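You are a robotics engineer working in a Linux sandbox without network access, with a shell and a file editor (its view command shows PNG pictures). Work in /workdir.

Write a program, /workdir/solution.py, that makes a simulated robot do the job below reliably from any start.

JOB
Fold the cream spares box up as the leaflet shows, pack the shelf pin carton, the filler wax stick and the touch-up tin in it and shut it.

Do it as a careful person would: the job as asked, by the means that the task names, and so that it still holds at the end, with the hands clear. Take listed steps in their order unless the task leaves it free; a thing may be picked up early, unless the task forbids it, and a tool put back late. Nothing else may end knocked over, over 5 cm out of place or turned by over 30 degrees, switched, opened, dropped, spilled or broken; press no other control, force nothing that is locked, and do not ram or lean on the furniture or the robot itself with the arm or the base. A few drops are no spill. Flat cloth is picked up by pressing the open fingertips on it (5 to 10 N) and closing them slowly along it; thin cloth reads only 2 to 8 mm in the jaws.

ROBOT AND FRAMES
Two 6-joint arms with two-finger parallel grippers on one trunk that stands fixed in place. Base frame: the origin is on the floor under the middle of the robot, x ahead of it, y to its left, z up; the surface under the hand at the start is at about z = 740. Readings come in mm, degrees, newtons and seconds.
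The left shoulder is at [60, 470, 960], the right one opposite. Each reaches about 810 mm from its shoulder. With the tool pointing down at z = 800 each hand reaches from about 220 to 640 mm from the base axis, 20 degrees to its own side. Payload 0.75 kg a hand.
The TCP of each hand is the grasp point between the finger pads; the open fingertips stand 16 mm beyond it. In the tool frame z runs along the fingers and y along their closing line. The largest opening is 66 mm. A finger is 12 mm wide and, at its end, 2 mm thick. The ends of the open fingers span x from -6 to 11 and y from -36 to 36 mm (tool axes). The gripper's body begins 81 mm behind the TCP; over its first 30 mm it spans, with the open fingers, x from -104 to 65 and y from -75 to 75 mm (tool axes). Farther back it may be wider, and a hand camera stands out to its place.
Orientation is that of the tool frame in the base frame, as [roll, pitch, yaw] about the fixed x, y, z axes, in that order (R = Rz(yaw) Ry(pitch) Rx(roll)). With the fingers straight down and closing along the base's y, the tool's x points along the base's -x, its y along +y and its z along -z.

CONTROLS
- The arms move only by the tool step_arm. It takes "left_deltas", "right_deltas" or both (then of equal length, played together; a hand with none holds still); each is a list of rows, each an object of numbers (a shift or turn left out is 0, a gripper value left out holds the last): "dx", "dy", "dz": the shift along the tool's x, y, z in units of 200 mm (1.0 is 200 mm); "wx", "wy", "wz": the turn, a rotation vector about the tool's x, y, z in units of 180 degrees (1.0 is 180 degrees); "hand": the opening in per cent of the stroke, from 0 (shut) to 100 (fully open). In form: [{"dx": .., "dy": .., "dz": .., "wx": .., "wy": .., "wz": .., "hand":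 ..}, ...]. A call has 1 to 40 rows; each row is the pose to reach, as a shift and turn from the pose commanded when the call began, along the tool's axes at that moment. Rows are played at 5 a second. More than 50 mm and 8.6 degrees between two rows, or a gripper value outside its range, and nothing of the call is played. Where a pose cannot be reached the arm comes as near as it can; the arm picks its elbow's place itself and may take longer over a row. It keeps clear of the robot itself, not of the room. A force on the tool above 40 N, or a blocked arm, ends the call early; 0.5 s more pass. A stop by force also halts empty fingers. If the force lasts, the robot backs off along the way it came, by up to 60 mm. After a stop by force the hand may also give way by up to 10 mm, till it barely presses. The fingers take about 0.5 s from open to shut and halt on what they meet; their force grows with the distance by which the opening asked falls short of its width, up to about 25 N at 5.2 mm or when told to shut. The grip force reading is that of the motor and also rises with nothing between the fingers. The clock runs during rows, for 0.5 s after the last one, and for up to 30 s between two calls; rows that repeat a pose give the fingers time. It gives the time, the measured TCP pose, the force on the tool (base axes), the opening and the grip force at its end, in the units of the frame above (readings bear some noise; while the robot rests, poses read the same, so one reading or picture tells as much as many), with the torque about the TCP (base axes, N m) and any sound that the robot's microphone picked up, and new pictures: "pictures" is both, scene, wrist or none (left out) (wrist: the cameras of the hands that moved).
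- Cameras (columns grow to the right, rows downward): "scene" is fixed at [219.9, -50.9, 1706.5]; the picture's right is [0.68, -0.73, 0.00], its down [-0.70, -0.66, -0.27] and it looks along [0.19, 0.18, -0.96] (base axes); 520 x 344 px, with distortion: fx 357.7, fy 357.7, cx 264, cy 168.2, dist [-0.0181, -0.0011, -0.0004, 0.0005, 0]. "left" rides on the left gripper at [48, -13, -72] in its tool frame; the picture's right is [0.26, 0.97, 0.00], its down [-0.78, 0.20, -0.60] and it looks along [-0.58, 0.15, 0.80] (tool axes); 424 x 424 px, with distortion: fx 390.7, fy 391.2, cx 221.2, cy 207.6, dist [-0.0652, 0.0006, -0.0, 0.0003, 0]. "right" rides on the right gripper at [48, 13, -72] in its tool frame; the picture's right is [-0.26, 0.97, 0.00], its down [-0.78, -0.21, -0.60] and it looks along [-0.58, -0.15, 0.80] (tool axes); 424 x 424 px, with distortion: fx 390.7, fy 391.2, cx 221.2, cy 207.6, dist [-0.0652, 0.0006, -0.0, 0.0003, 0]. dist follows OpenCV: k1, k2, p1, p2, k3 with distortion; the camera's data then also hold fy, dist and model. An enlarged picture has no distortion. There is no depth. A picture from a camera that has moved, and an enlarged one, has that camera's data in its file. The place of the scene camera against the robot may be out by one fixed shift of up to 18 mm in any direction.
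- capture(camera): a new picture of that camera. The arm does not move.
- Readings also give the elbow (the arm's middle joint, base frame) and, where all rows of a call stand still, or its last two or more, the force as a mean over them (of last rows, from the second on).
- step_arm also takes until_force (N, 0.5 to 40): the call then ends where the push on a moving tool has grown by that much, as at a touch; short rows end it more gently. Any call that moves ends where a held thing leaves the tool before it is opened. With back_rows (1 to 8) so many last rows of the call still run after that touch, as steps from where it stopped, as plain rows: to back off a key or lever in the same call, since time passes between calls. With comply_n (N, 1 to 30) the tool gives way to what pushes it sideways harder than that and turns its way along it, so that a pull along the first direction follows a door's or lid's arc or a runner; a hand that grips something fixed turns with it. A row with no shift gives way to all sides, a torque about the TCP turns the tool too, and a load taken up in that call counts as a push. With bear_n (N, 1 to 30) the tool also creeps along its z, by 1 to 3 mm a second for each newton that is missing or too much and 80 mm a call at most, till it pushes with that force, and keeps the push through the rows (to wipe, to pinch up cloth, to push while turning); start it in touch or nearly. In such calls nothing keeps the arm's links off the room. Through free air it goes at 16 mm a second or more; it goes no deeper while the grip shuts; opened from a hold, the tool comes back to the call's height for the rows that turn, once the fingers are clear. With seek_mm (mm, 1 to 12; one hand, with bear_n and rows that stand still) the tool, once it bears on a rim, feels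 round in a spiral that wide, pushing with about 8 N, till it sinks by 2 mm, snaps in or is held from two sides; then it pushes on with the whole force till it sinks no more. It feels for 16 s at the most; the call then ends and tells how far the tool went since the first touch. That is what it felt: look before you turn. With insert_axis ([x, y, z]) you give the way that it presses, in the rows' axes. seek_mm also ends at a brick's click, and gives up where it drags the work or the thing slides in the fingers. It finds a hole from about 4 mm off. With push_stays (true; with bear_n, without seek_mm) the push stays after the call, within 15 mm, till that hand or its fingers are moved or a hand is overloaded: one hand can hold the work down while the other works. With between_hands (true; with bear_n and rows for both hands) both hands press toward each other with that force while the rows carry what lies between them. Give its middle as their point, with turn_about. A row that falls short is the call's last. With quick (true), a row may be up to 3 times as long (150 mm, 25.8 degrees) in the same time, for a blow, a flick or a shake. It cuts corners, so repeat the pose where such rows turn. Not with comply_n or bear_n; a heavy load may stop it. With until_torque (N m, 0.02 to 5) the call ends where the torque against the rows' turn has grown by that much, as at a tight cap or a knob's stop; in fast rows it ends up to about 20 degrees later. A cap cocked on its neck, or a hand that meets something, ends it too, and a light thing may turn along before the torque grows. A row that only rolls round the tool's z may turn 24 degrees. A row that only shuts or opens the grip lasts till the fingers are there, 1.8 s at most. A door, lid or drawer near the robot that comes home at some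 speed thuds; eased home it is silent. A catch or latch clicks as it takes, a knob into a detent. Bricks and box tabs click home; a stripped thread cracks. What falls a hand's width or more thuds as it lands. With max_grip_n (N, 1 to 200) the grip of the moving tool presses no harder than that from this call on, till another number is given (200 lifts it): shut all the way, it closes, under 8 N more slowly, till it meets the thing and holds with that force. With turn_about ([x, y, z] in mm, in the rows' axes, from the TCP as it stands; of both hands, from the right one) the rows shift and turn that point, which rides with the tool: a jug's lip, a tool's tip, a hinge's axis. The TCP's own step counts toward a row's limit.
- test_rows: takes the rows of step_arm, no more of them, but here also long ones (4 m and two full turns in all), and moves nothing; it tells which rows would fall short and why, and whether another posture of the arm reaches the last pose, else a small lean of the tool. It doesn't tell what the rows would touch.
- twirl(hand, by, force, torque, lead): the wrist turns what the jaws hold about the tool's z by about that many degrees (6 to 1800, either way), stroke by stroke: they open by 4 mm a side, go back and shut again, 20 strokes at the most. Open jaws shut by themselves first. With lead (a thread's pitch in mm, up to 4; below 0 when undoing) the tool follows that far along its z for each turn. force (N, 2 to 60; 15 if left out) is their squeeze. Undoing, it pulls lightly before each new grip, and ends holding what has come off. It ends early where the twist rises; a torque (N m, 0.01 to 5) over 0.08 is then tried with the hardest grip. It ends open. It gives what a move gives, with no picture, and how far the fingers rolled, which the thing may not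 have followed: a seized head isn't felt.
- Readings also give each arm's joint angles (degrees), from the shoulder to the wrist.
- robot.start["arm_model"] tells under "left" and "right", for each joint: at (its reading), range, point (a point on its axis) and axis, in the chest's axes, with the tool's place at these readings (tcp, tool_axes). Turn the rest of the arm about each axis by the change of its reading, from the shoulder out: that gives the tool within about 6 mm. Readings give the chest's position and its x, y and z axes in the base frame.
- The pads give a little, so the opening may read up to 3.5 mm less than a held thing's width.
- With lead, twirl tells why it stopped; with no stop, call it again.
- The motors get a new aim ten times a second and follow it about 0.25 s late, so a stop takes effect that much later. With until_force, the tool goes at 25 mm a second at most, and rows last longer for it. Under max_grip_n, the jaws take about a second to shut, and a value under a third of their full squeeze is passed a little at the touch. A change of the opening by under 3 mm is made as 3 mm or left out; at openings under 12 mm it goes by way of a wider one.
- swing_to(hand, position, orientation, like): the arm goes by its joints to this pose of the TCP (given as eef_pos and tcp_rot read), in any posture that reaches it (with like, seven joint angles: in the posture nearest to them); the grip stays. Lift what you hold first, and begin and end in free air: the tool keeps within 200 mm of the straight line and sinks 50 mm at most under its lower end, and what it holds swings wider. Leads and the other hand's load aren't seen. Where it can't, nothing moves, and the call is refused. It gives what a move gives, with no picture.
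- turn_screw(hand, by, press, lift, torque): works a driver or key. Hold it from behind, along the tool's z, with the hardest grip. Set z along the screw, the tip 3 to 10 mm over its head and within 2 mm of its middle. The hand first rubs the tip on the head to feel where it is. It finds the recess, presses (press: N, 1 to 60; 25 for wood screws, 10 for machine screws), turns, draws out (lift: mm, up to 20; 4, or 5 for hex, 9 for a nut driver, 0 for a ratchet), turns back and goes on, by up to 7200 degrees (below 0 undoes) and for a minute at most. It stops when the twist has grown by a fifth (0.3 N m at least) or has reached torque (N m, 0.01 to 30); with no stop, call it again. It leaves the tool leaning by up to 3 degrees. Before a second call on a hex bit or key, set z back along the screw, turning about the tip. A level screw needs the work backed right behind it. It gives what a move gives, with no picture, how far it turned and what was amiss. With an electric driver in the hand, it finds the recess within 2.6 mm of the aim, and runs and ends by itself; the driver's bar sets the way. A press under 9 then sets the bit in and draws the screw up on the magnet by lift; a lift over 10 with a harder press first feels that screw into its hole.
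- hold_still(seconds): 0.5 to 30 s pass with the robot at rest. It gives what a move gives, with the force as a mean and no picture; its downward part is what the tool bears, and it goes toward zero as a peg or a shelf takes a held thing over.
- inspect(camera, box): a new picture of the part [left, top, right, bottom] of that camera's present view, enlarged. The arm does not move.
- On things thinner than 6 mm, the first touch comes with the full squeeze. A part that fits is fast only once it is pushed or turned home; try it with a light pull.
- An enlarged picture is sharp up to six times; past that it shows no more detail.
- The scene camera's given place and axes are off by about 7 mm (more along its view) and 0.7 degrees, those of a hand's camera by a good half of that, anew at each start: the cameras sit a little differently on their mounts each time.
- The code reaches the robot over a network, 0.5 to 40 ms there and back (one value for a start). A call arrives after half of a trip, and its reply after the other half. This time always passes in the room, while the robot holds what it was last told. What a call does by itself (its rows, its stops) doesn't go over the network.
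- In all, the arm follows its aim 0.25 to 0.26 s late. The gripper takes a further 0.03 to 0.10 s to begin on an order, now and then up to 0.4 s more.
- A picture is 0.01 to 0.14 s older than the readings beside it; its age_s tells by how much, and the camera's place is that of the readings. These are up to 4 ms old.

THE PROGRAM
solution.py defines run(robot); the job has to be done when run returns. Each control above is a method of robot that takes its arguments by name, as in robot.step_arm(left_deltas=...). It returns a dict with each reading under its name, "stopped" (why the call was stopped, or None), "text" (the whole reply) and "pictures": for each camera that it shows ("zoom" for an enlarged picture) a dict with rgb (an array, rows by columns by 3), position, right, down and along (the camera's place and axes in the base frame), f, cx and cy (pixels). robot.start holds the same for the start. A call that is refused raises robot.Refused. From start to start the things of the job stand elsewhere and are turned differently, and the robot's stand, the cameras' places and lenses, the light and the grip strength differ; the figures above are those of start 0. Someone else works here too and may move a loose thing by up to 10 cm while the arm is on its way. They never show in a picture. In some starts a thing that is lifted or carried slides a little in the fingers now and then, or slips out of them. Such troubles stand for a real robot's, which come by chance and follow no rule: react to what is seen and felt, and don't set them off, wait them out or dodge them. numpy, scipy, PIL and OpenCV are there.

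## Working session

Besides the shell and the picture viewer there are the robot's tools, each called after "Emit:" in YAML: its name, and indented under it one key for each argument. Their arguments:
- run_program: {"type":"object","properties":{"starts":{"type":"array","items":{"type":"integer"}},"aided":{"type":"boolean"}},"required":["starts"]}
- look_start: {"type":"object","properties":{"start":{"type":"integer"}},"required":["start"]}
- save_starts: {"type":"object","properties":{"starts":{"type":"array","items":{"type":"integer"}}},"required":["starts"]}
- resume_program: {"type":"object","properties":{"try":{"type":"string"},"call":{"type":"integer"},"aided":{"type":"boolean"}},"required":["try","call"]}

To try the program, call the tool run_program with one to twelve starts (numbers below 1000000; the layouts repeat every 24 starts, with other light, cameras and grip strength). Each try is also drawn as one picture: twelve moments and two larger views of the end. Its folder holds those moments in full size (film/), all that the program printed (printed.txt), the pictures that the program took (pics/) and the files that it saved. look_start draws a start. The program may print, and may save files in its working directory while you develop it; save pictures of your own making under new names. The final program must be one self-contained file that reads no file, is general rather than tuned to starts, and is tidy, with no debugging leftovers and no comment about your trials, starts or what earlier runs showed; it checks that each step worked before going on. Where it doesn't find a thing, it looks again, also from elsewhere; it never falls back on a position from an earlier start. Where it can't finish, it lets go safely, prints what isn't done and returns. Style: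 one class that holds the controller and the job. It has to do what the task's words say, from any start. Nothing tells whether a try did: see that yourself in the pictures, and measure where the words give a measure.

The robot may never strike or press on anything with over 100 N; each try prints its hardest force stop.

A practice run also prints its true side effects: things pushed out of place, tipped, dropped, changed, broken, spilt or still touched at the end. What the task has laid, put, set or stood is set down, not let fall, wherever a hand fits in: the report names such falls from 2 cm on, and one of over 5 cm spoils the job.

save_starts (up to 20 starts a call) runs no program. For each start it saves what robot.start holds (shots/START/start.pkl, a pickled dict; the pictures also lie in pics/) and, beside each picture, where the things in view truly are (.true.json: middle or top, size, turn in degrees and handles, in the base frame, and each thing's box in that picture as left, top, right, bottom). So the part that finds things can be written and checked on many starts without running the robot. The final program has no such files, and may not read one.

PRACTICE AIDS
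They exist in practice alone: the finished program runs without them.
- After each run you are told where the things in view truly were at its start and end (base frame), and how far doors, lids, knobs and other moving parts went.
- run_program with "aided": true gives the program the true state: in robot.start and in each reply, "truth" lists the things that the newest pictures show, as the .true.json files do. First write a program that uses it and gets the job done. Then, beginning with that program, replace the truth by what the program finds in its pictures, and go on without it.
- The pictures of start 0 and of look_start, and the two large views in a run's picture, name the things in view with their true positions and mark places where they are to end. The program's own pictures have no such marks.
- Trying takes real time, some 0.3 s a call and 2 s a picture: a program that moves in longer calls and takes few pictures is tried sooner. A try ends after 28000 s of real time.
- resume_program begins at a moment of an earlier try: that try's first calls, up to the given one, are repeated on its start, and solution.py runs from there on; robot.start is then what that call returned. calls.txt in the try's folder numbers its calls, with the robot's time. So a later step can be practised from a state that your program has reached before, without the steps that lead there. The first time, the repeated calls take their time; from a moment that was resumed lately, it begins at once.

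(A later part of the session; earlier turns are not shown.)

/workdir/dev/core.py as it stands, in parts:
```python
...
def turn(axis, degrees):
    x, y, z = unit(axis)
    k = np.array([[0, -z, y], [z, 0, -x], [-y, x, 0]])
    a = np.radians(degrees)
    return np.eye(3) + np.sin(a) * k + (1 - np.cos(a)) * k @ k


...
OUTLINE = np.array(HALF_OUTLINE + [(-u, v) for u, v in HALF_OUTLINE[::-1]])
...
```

```bash
cd /workdir && cat dev/motion.py && cat dev/harness.py && cat solution.py && cat dev/l.sh dev/mont.py && ls runs 2>/dev/null | tail -30
```

```text
from core import *
def point(heading, elevation, roll=0.0):
    """Tool axes: fingers pointing along heading (degrees from u) and down by elevation; at roll 0 the camera is underneath."""
    return turn(Z, heading) @ turn(Y, elevation - 90) @ axes(-Z, -X) @ turn(Z, roll)
class Motion(Core):
    def play(self, paths, grips=None, pushes=None, **options):
        """Plays fingertip poses (base frame) row by row, allowing for sag and joint friction."""
        grips = grips or {}
        pushed, pushes = dict(self.push), {**self.push, **(pushes or {})}
        count = max(len(path) for path in paths.values())
        for first in range(0, count, 40):
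            rows, ends = {}, {}
            for hand, path in paths.items():
                joints = solve(hand, self.goal[hand] @ inv(TIP), self.joints(hand) + self.offset[hand])
                drag, rows[hand + "_deltas"] = self.drag[hand], []
                for i in range(first, min(first + 40, count)):
                    tip = path[min(i, len(path) - 1)]
                    before, joints = joints, solve(hand, tip @ inv(TIP), joints)
                    weight = weight_torque(hand, joints)
                    stiction = STICTION + LOAD_STICTION * abs(weight)
                    drag = np.clip(drag + 4 * (joints - before), -stiction, stiction)
                    _, points, joint_axes = linkage(hand, joints)
                    push = pushed[hand] + (pushes[hand] - pushed[hand]) * min((i + 1) / len(path), 1)
                    load = (joint_axes * np.cross(tip[:3, 3] - points, push / 1000)).sum(1)
                    aim = forward(hand, joints - self.offset[hand] - SAG * weight + drag + SOFTNESS * load)
                    step = inv(self.aim[hand]) @ aim
                    values = np.r_[step[:3, 3] / 200, rotvec(step[:3, :3]) / 180].tolist()
                    row = dict(zip(("dx", "dy", "dz", "wx", "wy", "wz"), values))
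                    if hand in grips:
                        row["hand"] = float(np.clip(grips[hand] / 0.66, 0, 100))
                    rows[hand + "_deltas"].append(row)
                    ends[hand] = aim, tip, drag, push
            reply = self.call("step_arm", **rows, **options)
            for hand, end in ends.items():
                self.aim[hand], self.goal[hand], self.drag[hand], self.push[hand] = end
            if reply["stopped"] or "out of reach" in reply["text"]:
                raise Failed("stopped")
        return reply

    def line(self, hand, waypoints, speed=150.0, spin=35.0):
        """Rows from the last goal through waypoints (box frame) at mm and degrees a second."""
        rows, a = [], self.goal[hand]
        for waypoint in waypoints:
            b = self.box @ waypoint
            seconds = max(norm(b[:3, 3] - a[:3, 3]) / speed, norm(rotvec(a[:3, :3].T @ b[:3, :3])) / spin)
            count = max(int(np.ceil(5 * seconds - 1e-6)), 1)
            rows += [blend(a, b, (i + 1) / count) for i in range(count)]
            a = b
        return rows

    def move(self, hand, *waypoints, speed=150.0, grip=None, push=None, **options):
        return self.play({hand: self.line(hand, waypoints, speed)}, None if grip is None else {hand: grip},
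                         None if push is None else {hand: self.box[:3, :3] @ push}, **options)

    def at(self, hand):
        return inv(self.box) @ self.goal[hand]

    def shift(self, hand, *step, **options):
        return self.move(hand, pose(step) @ self.at(hand), **options)

    def pry(self, hand, edge, inward, rotation, opening, depth=3.0):
        """Slides the outer fingertip along the table under a flat flap's edge; returns the finger's offset."""
        finger = pose((0, np.sign(rotation[:, 1] @ inward) * opening / 2, 0))
        level = 0.5 + 1.5 * abs(rotation[2, 1]) + 5.1 * abs(rotation[2, 0])

        def place(along, height):
            return pose(edge + along * inward + height * Z, rotation) @ finger

        def error(along):
            return self.tip(hand)[:3, 3] - place(along, level)[:3, 3]

        self.move(hand, place(-14, 25), place(-12, 8), grip=opening)
        self.move(hand, place(-7, level + 1.5), place(-4, level + 0.5), speed=12)
        self.log("pry", error(-4))
        bias = np.clip(error(-4)[2] - 0.5, -1.5, 2.5)
        late = np.clip(-error(-4) @ inward, -2, 2)
        for along in (0, depth):
            self.move(hand, place(along + late, level - bias), speed=10)
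            self.log("pry", error(along), self.box[:3, :3].T @ self.readings[hand + "_force"])
        return finger
import pickle, time, os, glob, traceback
import numpy as np
from lib import true_box
from core import *
SHORT={'back wall':'BW','front wall':'FW','left back ear':'LBE','left front ear':'LFE','right back ear':'RBE','right front ear':'RFE','left inner wall':'LI','right inner wall':'RI','left wall top':'LT','right wall top':'RT','left outer wall':'LO','right outer wall':'RO','lid':'LID','tuck flap':'TUCK','left lid wing':'LW','right lid wing':'RW'}
class Harness:
    """Mixin: logging, checkpoints."""
    def __init__(s,robot):
        s._f=open('log.txt','w'); s._t0=time.time(); s._rec=[]; s._moves=[]; s.n=0; s._truth=robot.start.get('truth')
        super().__init__(robot)
        s.resumed=None
        if robot.start.get('clock',0)>0:
            key=s._key(robot.start); fs=sorted(glob.glob(f'/workdir/runs/*/ck_*_{key}.pkl'))
            if not fs:
                st=os.getcwd().split('_start')[-1].split('_')[0]
                al=glob.glob(f'/workdir/runs/*_start{st}*/ck_*.pkl'); fs=sorted(al,key=lambda f:(-round(abs(float(f.split('_')[-2])-robot.start['clock']),0),f))
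            s.__dict__.update(pickle.load(open(fs[-1],'rb'))); s.resumed=fs[-1].split('/')[-1].split('_')[2]; s.log('resumed',fs[-1],key)
    def _key(s,r): return f"{r['clock']:.1f}_{round(r['left_eef_pos'][0])}"
    def log(s,*a):
        np.set_printoptions(precision=1,suppress=True,linewidth=250)
        print(f"[{s.n} {s.readings.get('clock',0):.0f}s]",*[round(float(x),2) if isinstance(x,(float,np.floating)) else x for x in a],file=s._f,flush=True)
    def call(s,control,**k):
        try: r=super().call(control,**k)
        except s.robot.Refused as e: s.n+=1; s.log('REFUSED',control,e); raise
        s.n+=1
        if r.get('stopped'): s.log('STOPPED',r['stopped'])
        ex=[l for l in r['text'].split('\n') if not l.startswith(('left_','right_','chest','clock','taken')) and 'times; it has' not in l and 'joints allow' not in l]
        if ex: s.log('  text:',ex)
        if r.get('truth'): s._truth=r['truth']
        for c,p in (r.get('pictures') or {}).items():
            s._rec.append(dict(n=s.n,cam=k.get('camera',c),pic=p,truth=r.get('truth'),read={a:b for a,b in s.readings.items() if a not in('pictures','text','truth','arm_model')},box=s.box.copy(),offset=dict(s.offset),mount=dict(s.mount),scene_fix=s.scene_fix.copy(),tag=getattr(s,'tag',None)))
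        return r
    def play(s,*a,**k):
        r=super().play(*a,**k); s._moves.append(dict(n=s.n,aim=dict(s.aim),goal=dict(s.goal),drag=dict(s.drag),offset=dict(s.offset),tag=getattr(s,'tag',None),read={a:b for a,b in s.readings.items() if a not in('pictures','text','truth','arm_model')})); return r
    def truth(s,tag=''):
        t=s._truth
        if not t: return
        ang={SHORT[x['name'][17:]]:x['now'] for x in t if 'now' in x}
        b=[x for x in t if x['name']=='cream spares box']; D=None
        if b:
            TB=true_box(t,all(abs(a)<2 for a in ang.values()))
            if not hasattr(s,'gauge'): s.gauge=s.box@inv(TB)
            D=inv(s.box)@s.gauge@TB; s.true_box=s.gauge@TB
        s.log('TRUTH',tag,' '.join(f'{k}={v:.0f}' for k,v in sorted(ang.items()) if abs(v)>.5),*([] if D is None else ['| box err',D[:2,3],rotvec(D[:3,:3])[2],'tilt',b[0]['tilt'],'z',b[0]['centre'][2]]))
        return ang
    def ang(s): return {SHORT[x['name'][17:]]:x['now'] for x in s._truth if 'now' in x}
    def state(s,tag,*hands):
        for h in hands or SIDE:
            T=s.tip(h); G=inv(s.box)@s.goal[h]
            s.log(tag,h[0],'tip',T[:3,3],'err',T[:3,3]-G[:3,3],'rot',rotvec(T[:3,:3]@G[:3,:3].T),'F',s.box[:3,:3].T@s.readings[h+'_force'],'w',s.opening(h))
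    def checkpoint(s,name):
        r=s.call('hold_still',seconds=0.5)
        pickle.dump({k:v for k,v in s.__dict__.items() if not k.startswith('_') and k not in('robot','readings')},open(f'ck_{s.n}_{name}_{s._key(r)}.pkl','wb')); s.log('CHECKPOINT',name,s.n)
    def main(s,f):
        try: f()
        except Exception as e: s.log(traceback.format_exc(limit=-3) if not isinstance(e,Failed) else 'FAILED '+str(e)+' '+str([f'{x.name}:{x.lineno}' for x in traceback.extract_tb(e.__traceback__)]))
        pickle.dump(s._rec,open('rec.pkl','wb')); pickle.dump(s._moves,open('moves.pkl','wb')); s.log('real time',time.time()-s._t0)
import sys; sys.path.insert(0,'/workdir/dev')
from harness import *
from motion import *
def D(a): return vec(np.cos(np.radians(a)),0,-np.sin(np.radians(a)))
class J(Harness,Motion):
    def go(s):
        h='left'; w=25
        for name,hinge,L,seq in (('LBE',vec(-90,80,1.4),50.3,(60,90,90,120,150,170)),):
            s.shift(h,0,0,20,grip=w)
            F=s.pry(h,vec(hinge[0]-L,hinge[1],0),X,point(0,70,-90),w,depth=1.5); s.look(h)
            def P(th,d,off=0):
                e=np.clip(th,55,125)
                return pose(hinge-L*D(th)+(1.4+off)*D(th+90)+d*D(max(e,th)),point(0,e,-90))@F
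            def E(th,d=1.5): return pose(hinge-(L-d)*D(th)+0.5*D(th+90),point(0,70+th*.8,-90))@F
            s.shift(h,0,0,0,push=4*X)
            s.move(h,*[E(t) for t in range(5,46,5)],speed=30,push=4*D(45)); s.log('at',45,s.ang().get(name))
            s.move(h,E(45,-10),push=0*X); a=s.ang().get(name); s.log('released',a); assert a>12
            for k,tgt in enumerate(seq):
                s.move(h,P(a,-10,6),P(a,6,5),speed=60)
                s.move(h,*[P(t,8) for t in np.arange(a+5,tgt,5)],P(tgt,8),speed=60); s.log('at',tgt,s.ang().get(name)); s.state('',h)
                if k==2: s.call('hold_still',seconds=10)
                s.move(h,P(tgt,8,8),P(tgt-10,-15,8),pose((0,0,20))@P(tgt-20,-15,8),speed=40); a=s.ang().get(name); s.log('released',a); assert a>12
                s.call('hold_still',seconds=10); a=s.ang().get(name); s.log('later',a)
def run(robot):
    j=J(robot); j.main(j.go)
#!/bin/bash
D=$(ls -d /workdir/runs/* | tail -1); echo $D; cut -c1-${1:-220} $D/log.txt
import sys,glob
from PIL import Image,ImageDraw
# mont.py run cols scale [ids...]  -> tmp/a.png
run=sorted(glob.glob(f'/workdir/runs/{sys.argv[1]}*'))[-1]; cols=int(sys.argv[2]); sc=float(sys.argv[3])
fs=sorted(f for f in glob.glob(run+'/pics/*.png') if '/000_' not in f)
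if len(sys.argv)>4:
    sel=[]
    for a in sys.argv[4:]:
        if ':' in a: sel+=fs[slice(*[int(x) if x else None for x in a.split(':')])]
        else: sel+=[f for f in fs if f.split('/')[-1].startswith(a.zfill(3)+'_')]
    fs=sel
ims=[Image.open(f).convert('RGB') for f in fs]
w=int(max(i.width for i in ims)*sc); h=int(max(i.height for i in ims)*sc)
W=Image.new('RGB',(w*cols,h*((len(ims)+cols-1)//cols)))
for k,(f,i) in enumerate(zip(fs,ims)):
    if i.width==i.height: i=i.rotate(180)
    i=i.point(lambda v:int(255*(v/255)**0.75))
    i=i.resize((int(i.width*sc),int(i.height*sc)),Image.LANCZOS); ImageDraw.Draw(i).text((3,3),f.split('/')[-1][:-4],fill=(0,255,0))
    W.paste(i,((k%cols)*w,(k//cols)*h))
W.save('/workdir/tmp/a.png'); print(run,len(ims),W.size)
002_start1
004_start0
005_start18
006_start15
006_start16
006_start18
007_start5
008_start5
009_start5
010_start5
011_start5
012_start5
013_start5
014_start5
015_start5
016_start5
```

View /workdir/start0/pics/000_scene.png

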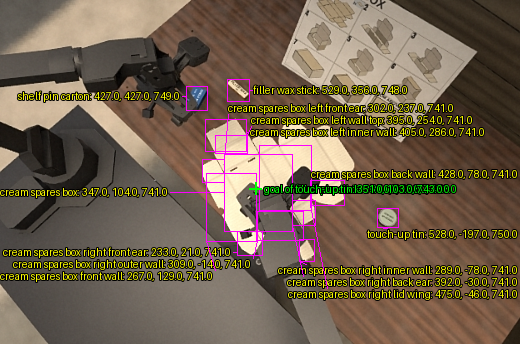

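```bash
cd /workdir && ls pics tmp dev runs/002_start1/pics runs/004_start0/pics | head -120; cat dev/lib.py | head -80
```

```text
dev:
__pycache__
core.py
harness.py
l.sh
lib.py
mont.py
motion.py
vis.py

pics:

runs/002_start1/pics:
000_left.json
000_left.png
000_right.json
000_right.png
000_scene.json
000_scene.png

runs/004_start0/pics:
000_left.json
000_left.png
000_right.json
000_right.png
000_scene.json
000_scene.png
003_left.json
003_left.png
004_scene.json
004_scene.png
005_zoom.json
005_zoom.png
006_zoom.json
006_zoom.png
007_zoom.json
007_zoom.png
008_zoom.json
008_zoom.png
009_zoom.json
009_zoom.png

tmp:
a.png
cal1.pkl
cal1.py
cal2.py
cal3.py
cal4.py
cams.pkl
m0.png
m1.png
rect.png
rect.py
t.py
tab.py
import numpy as np, pickle, time
from scipy.spatial.transform import Rotation as Rot
A=lambda *a: np.array(a,float)
def rpy(R): return Rot.from_matrix(R).as_euler('xyz',degrees=True)
def unit(v): v=np.asarray(v,float); return v/np.linalg.norm(v)
def frame(z,x):
    z=unit(z); x=np.array(x,float); x=unit(x-z*(x@z))
    return np.c_[x,np.cross(z,x),z]
def pose(p,R=np.eye(3)):
    T=np.eye(4); T[:3,:3]=R; T[:3,3]=p; return T
def rot(axis,deg): return Rot.from_rotvec(unit(axis)*np.radians(deg)).as_matrix()
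def rv(R): return Rot.from_matrix(R).as_rotvec(degrees=True)
inv=np.linalg.inv
def mix(A_,B,s):
    return pose(A_[:3,3]*(1-s)+B[:3,3]*s, A_[:3,:3]@Rot.from_rotvec(s*Rot.from_matrix(A_[:3,:3].T@B[:3,:3]).as_rotvec()).as_matrix())
PIV={'back wall':(0,54),'front wall':(0,-54),'left back ear':(-89.9,85.3),'left front ear':(-89.9,-85.3),'right back ear':(89.9,85.3),'right front ear':(89.9,-85.3),
 'left inner wall':(-161.15,0),'right inner wall':(161.15,0),'left wall top':(-154.25,0),'right wall top':(154.25,0),'left outer wall':(-93.3,0),'right outer wall':(93.3,0),
 'lid':(0,115),'tuck flap':(0,219.4),'left lid wing':(-82,165.8),'right lid wing':(82,165.8)}
def true_box(truth,flat=True):
    a=[];b=[]
    for t in truth:
        n=t['name'].replace('cream spares box','').strip()
        if n=='' : a.append((0,0)); b.append(t['centre'][:2]); z=t['foot_top_z'][0]; yaw=t['yaw']
        elif n in PIV and (flat or n in('back wall','front wall','left outer wall','right outer wall')): a.append(PIV[n]); b.append(t['pivot'][:2])
    a=np.array(a,float);b=np.array(b,float); a0=a-a.mean(0); b0=b-b.mean(0)
    th=np.degrees(np.arctan2((a0[:,0]*b0[:,1]-a0[:,1]*b0[:,0]).sum(),(a0*b0).sum())) if len(a)>2 else yaw
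    R=rot([0,0,1],th); p=b.mean(0)-R[:2,:2]@a.mean(0)
    return pose([p[0],p[1],740],R)
class Dev:
    def __init__(s,robot):
        s.r=robot; s.last=robot.start; s.f=open('log.txt','w'); s.n=0; s.rec=[]
        s.cmd={h:s.meas(h) for h in('left','right')} if 'left_eef_pos' in robot.start else {}
        s.B=np.eye(4); s.t0=time.time()
    def log(s,*a):
        np.set_printoptions(precision=1,suppress=True,linewidth=200)
        print(*a,file=s.f,flush=True)
    def call(s,name,**k):
        r=getattr(s.r,name)(**k); s.n+=1
        if 'left_eef_pos' in r: s.last=r
        if r.get('stopped'): s.log('STOPPED',r['stopped'])
        ex=[l for l in r['text'].split('\n') if not l.startswith(('left_','right_','chest','clock','taken')) and 'times; it has' not in l]
        if ex: s.log('  text:',ex)
        return r
    def meas(s,h): return pose(s.last[h+'_eef_pos'],Rot.from_euler('xyz',s.last[h+'_tcp_rot'],degrees=True).as_matrix())
    def swing(s,h,T,like=None):
        k={} if like is None else {'like':[float(x) for x in like]}
        try: s.call('swing_to',hand=h,position=[float(x) for x in T[:3,3]],orientation=[float(x) for x in rpy(T[:3,:3])],**k); s.cmd[h]=T.copy(); s.note(); return True
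        except s.r.Refused as e: s.log('refused',e); return False
    def note(s,**k):
        s.rec.append(dict(n=s.n,cmd={h:T.copy() for h,T in s.cmd.items()},read={a:b for a,b in s.last.items() if a not in('pictures','text','truth','arm_model')},**k))
    def play(s,paths,grip={},**kw):
        n=max(len(p) for p in paths.values())
        paths={h:list(p)+[p[-1]]*(n-len(p)) for h,p in paths.items()}
        for i in range(0,n,40):
            k={}
            for h,p in paths.items():
                rows=[]
                for T in p[i:i+40]:
                    D=inv(s.cmd[h])@T; d=D[:3,3]/200; w=rv(D[:3,:3])/180
                    row=dict(zip(('dx','dy','dz','wx','wy','wz'),map(float,[*d,*w])))
                    if h in grip: row['hand']=float(np.clip(grip[h]/66*100,0,100))
                    rows.append(row)
                k[h+'_deltas']=rows
            r=s.call('step_arm',**k,**kw)
            for h,p in paths.items(): s.cmd[h]=p[i:i+40][-1].copy() if not r['stopped'] else s.meas(h)
            s.note()
            if r['stopped']: break
        return r
    def line(s,h,Ts,mm=30,deg=7,start=None):
        out=[]; a=s.cmd[h] if start is None else start
        for b in Ts:
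            n=int(np.ceil(max(np.linalg.norm(b[:3,3]-a[:3,3])/mm,np.linalg.norm(rv(a[:3,:3].T@b[:3,:3]))/deg,1e-6)))
            out+=[mix(a,b,(i+1)/n) for i in range(n)]; a=b
        return out
    def go(s,h,*Ts,mm=30,deg=7,grip=None,**kw):
        return s.play({h:s.line(h,Ts,mm,deg)},{} if grip is None else {h:grip},**kw)
    def pic(s,cam,box=None):
        r=s.call('capture',camera=cam) if box is None else s.call('inspect',camera=cam,box=[int(b) for b in box])
        p=list(r['pictures'].values())[0]; s.truth=r.get('truth')
        s.note(cam=cam,pic=p,truth=s.truth,box=box)
```

```bash
cd /workdir && python3 -c "
import json
t=json.load(open('shots/5/pics/000_scene.true.json')) if __import__('os').path.exists('shots/5/pics/000_scene.true.json') else None
for x in (t if isinstance(t,list) else t.get('things',t)): print(x)
"; cat runs/016_start5/log.txt | cut -c1-200
```

```text
{'name': 'cream spares box', 'centre': [311.0, 3.0, 741.0], 'size': [186.0, 108.0, 3.0], 'yaw': -81.0, 'tilt': 0, 'foot_top_z': [740.0, 743.0], 'box': [212, 170, 293, 224]}
{'name': 'shelf pin carton', 'centre': [371.0, 315.0, 749.0], 'size': [62.0, 40.0, 18.0], 'yaw': -5.0, 'tilt': 0, 'foot_top_z': [740.0, 758.0], 'box': [115, 161, 138, 187]}
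{'name': 'cream spares box inside', 'top': [315.0, 3.0, 743.0], 'size': [142.0, 81.0], 'yaw': -81.0}
{'name': 'filler wax stick', 'centre': [212.0, 380.0, 748.0], 'size': [72.0, 20.0, 17.0], 'yaw': 9.0, 'tilt': 0, 'foot_top_z': [740.0, 757.0], 'box': [87, 221, 97, 243]}
{'name': 'touch-up tin', 'centre': [351.0, -403.0, 750.0], 'size': [49.0, 49.0, 20.0], 'yaw': -131.0, 'tilt': 0, 'foot_top_z': [740.0, 759.0], 'box': [404, 177, 419, 187]}
{'name': 'cream spares box front wall', 'centre': [228.0, -10.0, 741.0], 'moves': 'turns', 'axis': [-0.15, 0.99, 0.0], 'pivot': [258.0, -6.0, 741.0], 'now': 0.0, 'shut_open': [90.0, 0.0], 'box': [218, 210, 297, 241]}
{'name': 'cream spares box right front ear', 'centre': [246.0, -122.0, 741.0], 'handles': [[253.0, -140.0, 741.0]], 'moves': 'turns', 'axis': [-0.99, -0.15, 0.0], 'pivot': [240.0, -99.0, 741.0], 'now': -0.0, 'shut_open': [90.0, 0.0], 'box': [292, 209, 315, 234]}
{'name': 'cream spares box right outer wall', 'centre': [330.0, -120.0, 741.0], 'moves': 'turns', 'axis': [-0.99, -0.15, 0.0], 'pivot': [325.0, -90.0, 741.0], 'now': -0.0, 'shut_open': [90.0, 0.0], 'box': [285, 166, 319, 211]}
{'name': 'cream spares box right wall top', 'centre': [335.0, -153.0, 741.0], 'moves': 'turns', 'axis': [-0.99, -0.15, 0.0], 'pivot': [334.0, -150.0, 741.0], 'now': 0.0, 'shut_open': [90.0, 0.0], 'box': [309, 167, 320, 205]}
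{'name': 'cream spares box back wall', 'centre': [395.0, 15.0, 741.0], 'moves': 'turns', 'axis': [0.15, -0.99, 0.0], 'pivot': [365.0, 11.0, 741.0], 'now': -0.0, 'shut_open': [90.0, 0.0], 'box': [209, 148, 284, 181]}
{'name': 'cream spares box right back ear', 'centre': [410.0, -97.0, 741.0], 'handles': [[409.0, -116.0, 741.0]], 'moves': 'turns', 'axis': [-0.99, -0.15, 0.0], 'pivot': [409.0, -73.0, 741.0], 'now': 0.0, 'shut_open': [90.0, 0.0], 'box': [280, 148, 302, 169]}
{'name': 'cream spares box left wall top', 'centre': [287.0, 159.0, 741.0], 'moves': 'turns', 'axis': [0.99, 0.15, 0.0], 'pivot': [288.0, 155.0, 741.0], 'now': 0.0, 'shut_open': [90.0, 0.0], 'box': [185, 186, 191, 226]}
{'name': 'cream spares box left inner wall', 'centre': [282.0, 192.0, 741.0], 'handles': [[279.0, 214.0, 741.0]], 'moves': 'turns', 'axis': [0.99, 0.15, 0.0], 'pivot': [287.0, 162.0, 741.0], 'now': 0.0, 'shut_open': [90.0, 0.0], 'box': [160, 186, 189, 229]}
{'name': 'cream spares box left outer wall', 'centre': [292.0, 125.0, 741.0], 'moves': 'turns', 'axis': [0.99, 0.15, 0.0], 'pivot': [297.0, 95.0, 741.0], 'now': -0.0, 'shut_open': [90.0, 0.0], 'box': [187, 181, 217, 228]}
{'name': 'cream spares box right inner wall', 'centre': [340.0, -186.0, 741.0], 'handles': [[343.0, -208.0, 741.0]], 'moves': 'turns', 'axis': [-0.99, -0.15, 0.0], 'pivot': [335.0, -157.0, 741.0], 'now': 0.0, 'shut_open': [90.0, 0.0], 'box': [311, 164, 343, 205]}
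{'name': 'cream spares box left front ear', 'centre': [212.0, 102.0, 741.0], 'handles': [[213.0, 121.0, 741.0]], 'moves': 'turns', 'axis': [0.99, 0.15, 0.0], 'pivot': [213.0, 79.0, 741.0], 'now': -0.0, 'shut_open': [90.0, 0.0], 'box': [198, 224, 220, 242]}
[38 44s] resumed /workdir/runs/010_start5/ck_38_held_43.7_276.pkl 43.7_276
[41 48s] pry [-0.4  1.3  0.2]
[42 49s] pry [-0.4  0.1 -0.4] [-4.9 -3.3  1.9]
[43 50s] pry [-1.2  0.8 -0.8] [-5.4 -3.5  2.4]
[46 53s] at 45 40.4
[47 54s] released 15.0
[49 58s] at 60 57.8
[49 58s]  l tip [-103.3   80.9   42.3] err [-1.8  0.9 -1.2] rot [-0.4 -0.2  0.4] F [-1.4  0.5 -5.1] w 25.1
[50 60s] released 25.7
[51 71s] later 25.7
[53 75s] at 90 87.6
[53 75s]  l tip [-81.2  81.7  42.6] err [-2.3  1.7 -1.1] rot [ 0.  -0.1  0.2] F [-6.7 -4.1  1. ] w 25.1
[54 78s] released 42.2
[55 88s] later 42.2
[57 92s] at 90 88.5
[57 92s]  l tip [-80.2  81.4  43. ] err [-1.3  1.4 -0.7] rot [0.  0.  0.2] F [-7.3 -2.5  1.6] w 25.1
[59 105s] released 51.1
[60 116s] later 51.1
[62 121s] at 120 116.3
[62 121s]  l tip [-62.5  81.5  32.8] err [-3.2  1.5  0.3] rot [ 0.  -1.2  0.4] F [-6.2 -3.2  1.7] w 25.1
[63 123s] released 59.0
[64 134s] later 59.0
[66 139s]   text: ['left hand out of reach, approached as far as the arm can: row 13 (row 13: the arm would meet the other arm; short by 5.0 mm and 3.0 degrees)']
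[66 139s] FAILED stopped ['main:55', 'go:20', 'move:52', 'play:34', 'play:37']
[66 139s] real time 224.97
```

```bash
cd /workdir && python3 dev/mont.py 004 3 1.0 5 6 7 8 9
```

```text
/workdir/runs/004_start0 5 (1560, 848)
```

View /workdir/tmp/a.png

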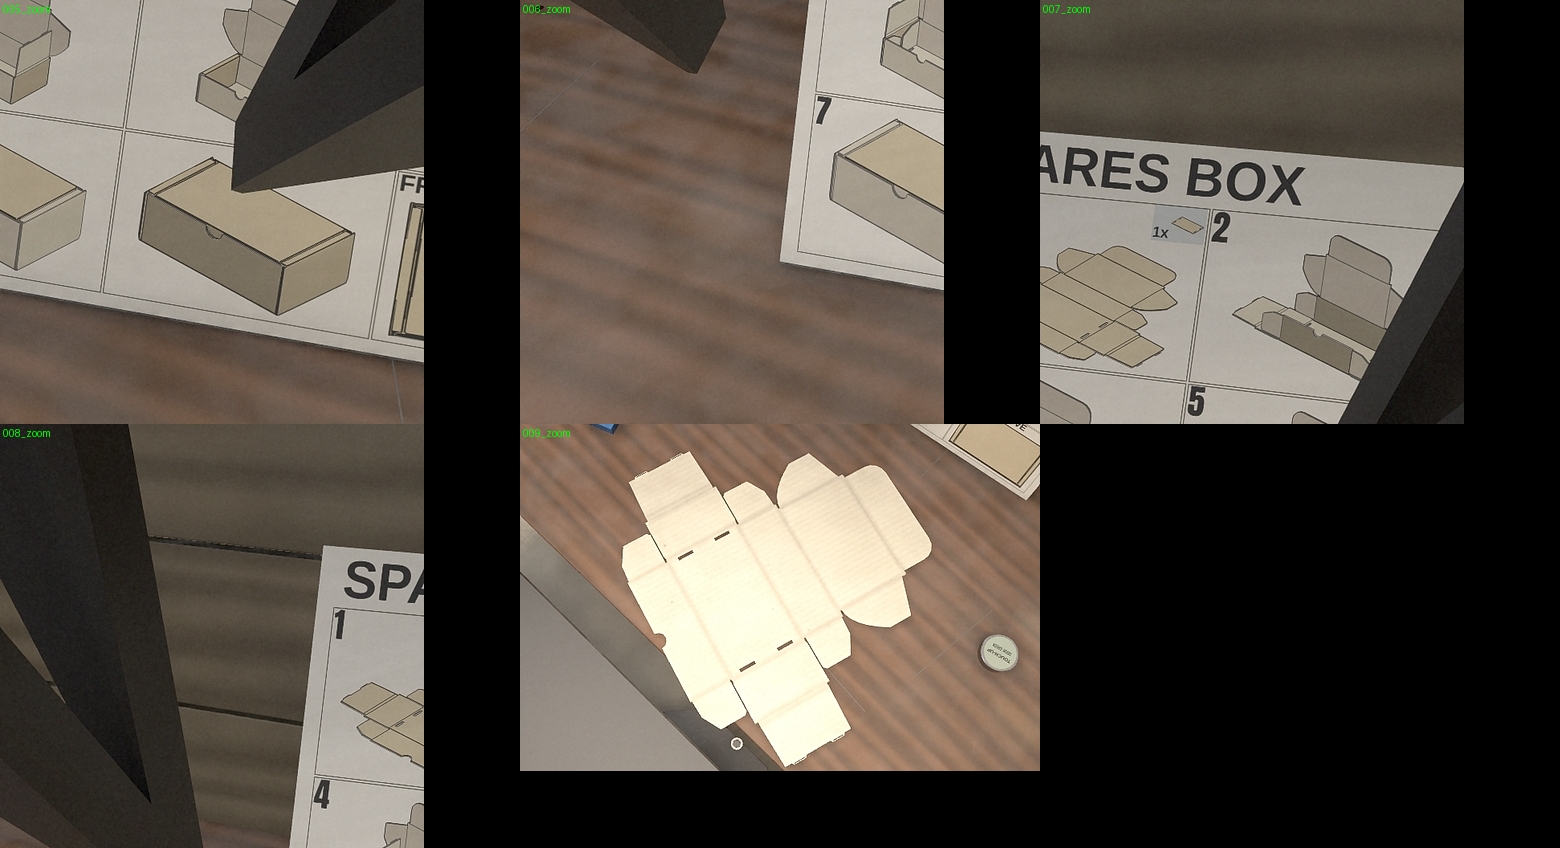

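```bash
cd /workdir && cat > tmp/lay.py <<'E'
import sys,json,glob; sys.path.insert(0,'dev')
from core import *
from PIL import Image,ImageDraw
S=0.3; W,H=int(1100*S),int(800*S)
im=Image.new('RGB',(W*4,H*6),'white'); d=ImageDraw.Draw(im)
for k in range(24):
    th={}
    for f in glob.glob(f'shots/{k}/pics/*.true.json'):
        t=json.load(open(f))
        for x in (t if isinstance(t,list) else t['things']): th[x['name']]=x
    ox,oy=(k%4)*W,(k//4)*H
    P=lambda p:[(ox+(550-q[1])*S,oy+(850-q[0])*S) for q in p]
    d.rectangle([ox,oy,ox+W,oy+H],outline='grey'); d.text((ox+3,oy+3),str(k),fill='black')
    b=th.get('cream spares box')
    if b: d.polygon(P(OUTLINE@turn(Z,b['yaw'])[:2,:2].T+b['centre'][:2]),fill=(240,220,160))
    d.polygon(P(OUTLINE@turn(Z,-90)[:2,:2].T+(350,0)),outline='red')
    for n,x in th.items():
        if 'cream' in n or 'size' not in x: continue
        a,c=x['size'][:2]; r=np.array([(a,c),(a,-c),(-a,-c),(-a,c)])/2
        d.polygon(P(r@turn(Z,x['yaw'])[:2,:2].T+x.get('centre',x.get('top'))[:2]),fill={'s':'blue','f':'brown','t':'green'}.get(n[0],'grey'))
    print(k,[(n[:6],x.get('centre'),x['yaw']) for n,x in th.items() if 'size' in x and 'inside' not in n])
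im.save('tmp/a.png')
E
python3 tmp/lay.py
```

```text
0 [('cream ', [347.0, 104.0, 741.0], -108.0), ('shelf ', [427.0, 427.0, 749.0], -161.0), ('filler', [529.0, 356.0, 748.0], -90.0), ('touch-', [528.0, -197.0, 750.0], 102.0)]
1 [('cream ', [375.0, 33.0, 741.0], -123.0), ('shelf ', [594.0, 129.0, 749.0], 63.0), ('filler', [305.0, 233.0, 748.0], 97.0), ('touch-', [497.0, -361.0, 750.0], 95.0)]
2 [('cream ', [359.0, -124.0, 741.0], -93.0), ('shelf ', [513.0, 173.0, 749.0], -159.0), ('filler', [388.0, 208.0, 748.0], 42.0), ('touch-', [410.0, -448.0, 750.0], -55.0)]
3 [('cream ', [297.0, -77.0, 741.0], -63.0), ('shelf ', [399.0, 189.0, 749.0], 141.0), ('filler', [425.0, 324.0, 748.0], 144.0), ('touch-', [286.0, -371.0, 750.0], -156.0)]
4 [('cream ', [348.0, -81.0, 741.0], -79.0), ('shelf ', [372.0, 204.0, 749.0], 113.0), ('filler', [564.0, 163.0, 748.0], -163.0), ('touch-', [463.0, -315.0, 750.0], 54.0)]
5 [('cream ', [311.0, 3.0, 741.0], -81.0), ('shelf ', [371.0, 315.0, 749.0], -5.0), ('filler', [212.0, 380.0, 748.0], 9.0), ('touch-', [351.0, -403.0, 750.0], -131.0)]
6 [('cream ', [297.0, -8.0, 741.0], -99.0), ('shelf ', [319.0, 308.0, 749.0], 29.0), ('filler', [430.0, 270.0, 748.0], -95.0), ('touch-', [326.0, -322.0, 750.0], 165.0)]
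7 [('cream ', [305.0, 94.0, 741.0], -114.0), ('shelf ', [244.0, 304.0, 749.0], 172.0), ('filler', [560.0, 355.0, 748.0], 170.0), ('touch-', [458.0, -213.0, 750.0], 154.0)]
8 [('cream ', [316.0, 17.0, 741.0], -114.0), ('shelf ', [359.0, 287.0, 749.0], -52.0), ('filler', [231.0, 305.0, 748.0], -169.0), ('touch-', [399.0, -236.0, 750.0], -118.0)]
9 [('cream ', [229.0, 44.0, 741.0], -95.0), ('shelf ', [328.0, 294.0, 749.0], 118.0), ('filler', [424.0, 280.0, 748.0], 172.0), ('touch-', [448.0, -238.0, 750.0], -93.0)]
10 [('cream ', [333.0, 141.0, 741.0], -110.0), ('shelf ', [327.0, 438.0, 749.0], 164.0), ('filler', [455.0, 389.0, 748.0], -88.0), ('touch-', [430.0, -120.0, 750.0], -75.0)]
11 [('cream ', [324.0, -60.0, 741.0], -121.0), ('shelf ', [341.0, 224.0, 749.0], 48.0), ('filler', [536.0, 196.0, 748.0], -148.0), ('touch-', [240.0, -386.0, 750.0], -81.0)]
12 [('cream ', [302.0, 36.0, 741.0], -113.0), ('shelf ', [554.0, 196.0, 749.0], 137.0), ('filler', [236.0, 247.0, 748.0], -5.0), ('touch-', [301.0, -234.0, 750.0], 160.0)]
13 [('cream ', [249.0, -5.0, 741.0], -103.0), ('shelf ', [398.0, 201.0, 749.0], -136.0), ('filler', [388.0, 337.0, 748.0], 40.0), ('touch-', [356.0, -356.0, 750.0], -173.0), ('leafle', [695.0, -151.0, 873.0], -89.0)]
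14 [('cream ', [332.0, 31.0, 741.0], -101.0), ('shelf ', [470.0, 247.0, 749.0], 134.0), ('filler', [643.0, 289.0, 748.0], -113.0), ('touch-', [561.0, -172.0, 750.0], 103.0)]
15 [('cream ', [328.0, -24.0, 741.0], -96.0), ('shelf ', [366.0, 278.0, 749.0], -131.0), ('filler', [473.0, 204.0, 748.0], 13.0), ('touch-', [400.0, -280.0, 750.0], -66.0)]
16 [('cream ', [379.0, 48.0, 741.0], -99.0), ('shelf ', [356.0, 321.0, 749.0], -143.0), ('filler', [278.0, 464.0, 748.0], 107.0), ('touch-', [565.0, -248.0, 750.0], -10.0)]
17 [('cream ', [308.0, 145.0, 741.0], -68.0), ('shelf ', [466.0, 371.0, 749.0], 169.0), ('filler', [572.0, 372.0, 748.0], 31.0), ('touch-', [354.0, -212.0, 750.0], 73.0)]
18 [('cream ', [371.0, -6.0, 741.0], -90.0), ('shelf ', [312.0, 276.0, 749.0], -107.0), ('filler', [486.0, 245.0, 748.0], 90.0), ('touch-', [296.0, -285.0, 750.0], 113.0)]
19 [('cream ', [351.0, -137.0, 741.0], -94.0), ('shelf ', [322.0, 257.0, 749.0], 22.0), ('filler', [484.0, 173.0, 748.0], 98.0), ('touch-', [396.0, -415.0, 750.0], 165.0)]
20 [('cream ', [246.0, 10.0, 741.0], -118.0), ('shelf ', [506.0, 189.0, 749.0], 130.0), ('filler', [452.0, 386.0, 748.0], 103.0), ('touch-', [384.0, -285.0, 750.0], -67.0)]
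21 [('cream ', [298.0, 11.0, 741.0], -67.0), ('shelf ', [244.0, 342.0, 749.0], -59.0), ('filler', [485.0, 271.0, 748.0], 101.0), ('touch-', [423.0, -237.0, 750.0], -69.0)]
22 [('cream ', [301.0, -66.0, 741.0], -113.0), ('shelf ', [512.0, 86.0, 749.0], 69.0), ('filler', [438.0, 330.0, 748.0], -161.0), ('touch-', [255.0, -349.0, 750.0], -15.0)]
23 [('cream ', [315.0, 25.0, 741.0], -122.0), ('shelf ', [257.0, 312.0, 749.0], -82.0), ('filler', [343.0, 335.0, 748.0], 14.0), ('touch-', [301.0, -244.0, 750.0], 160.0)]
```

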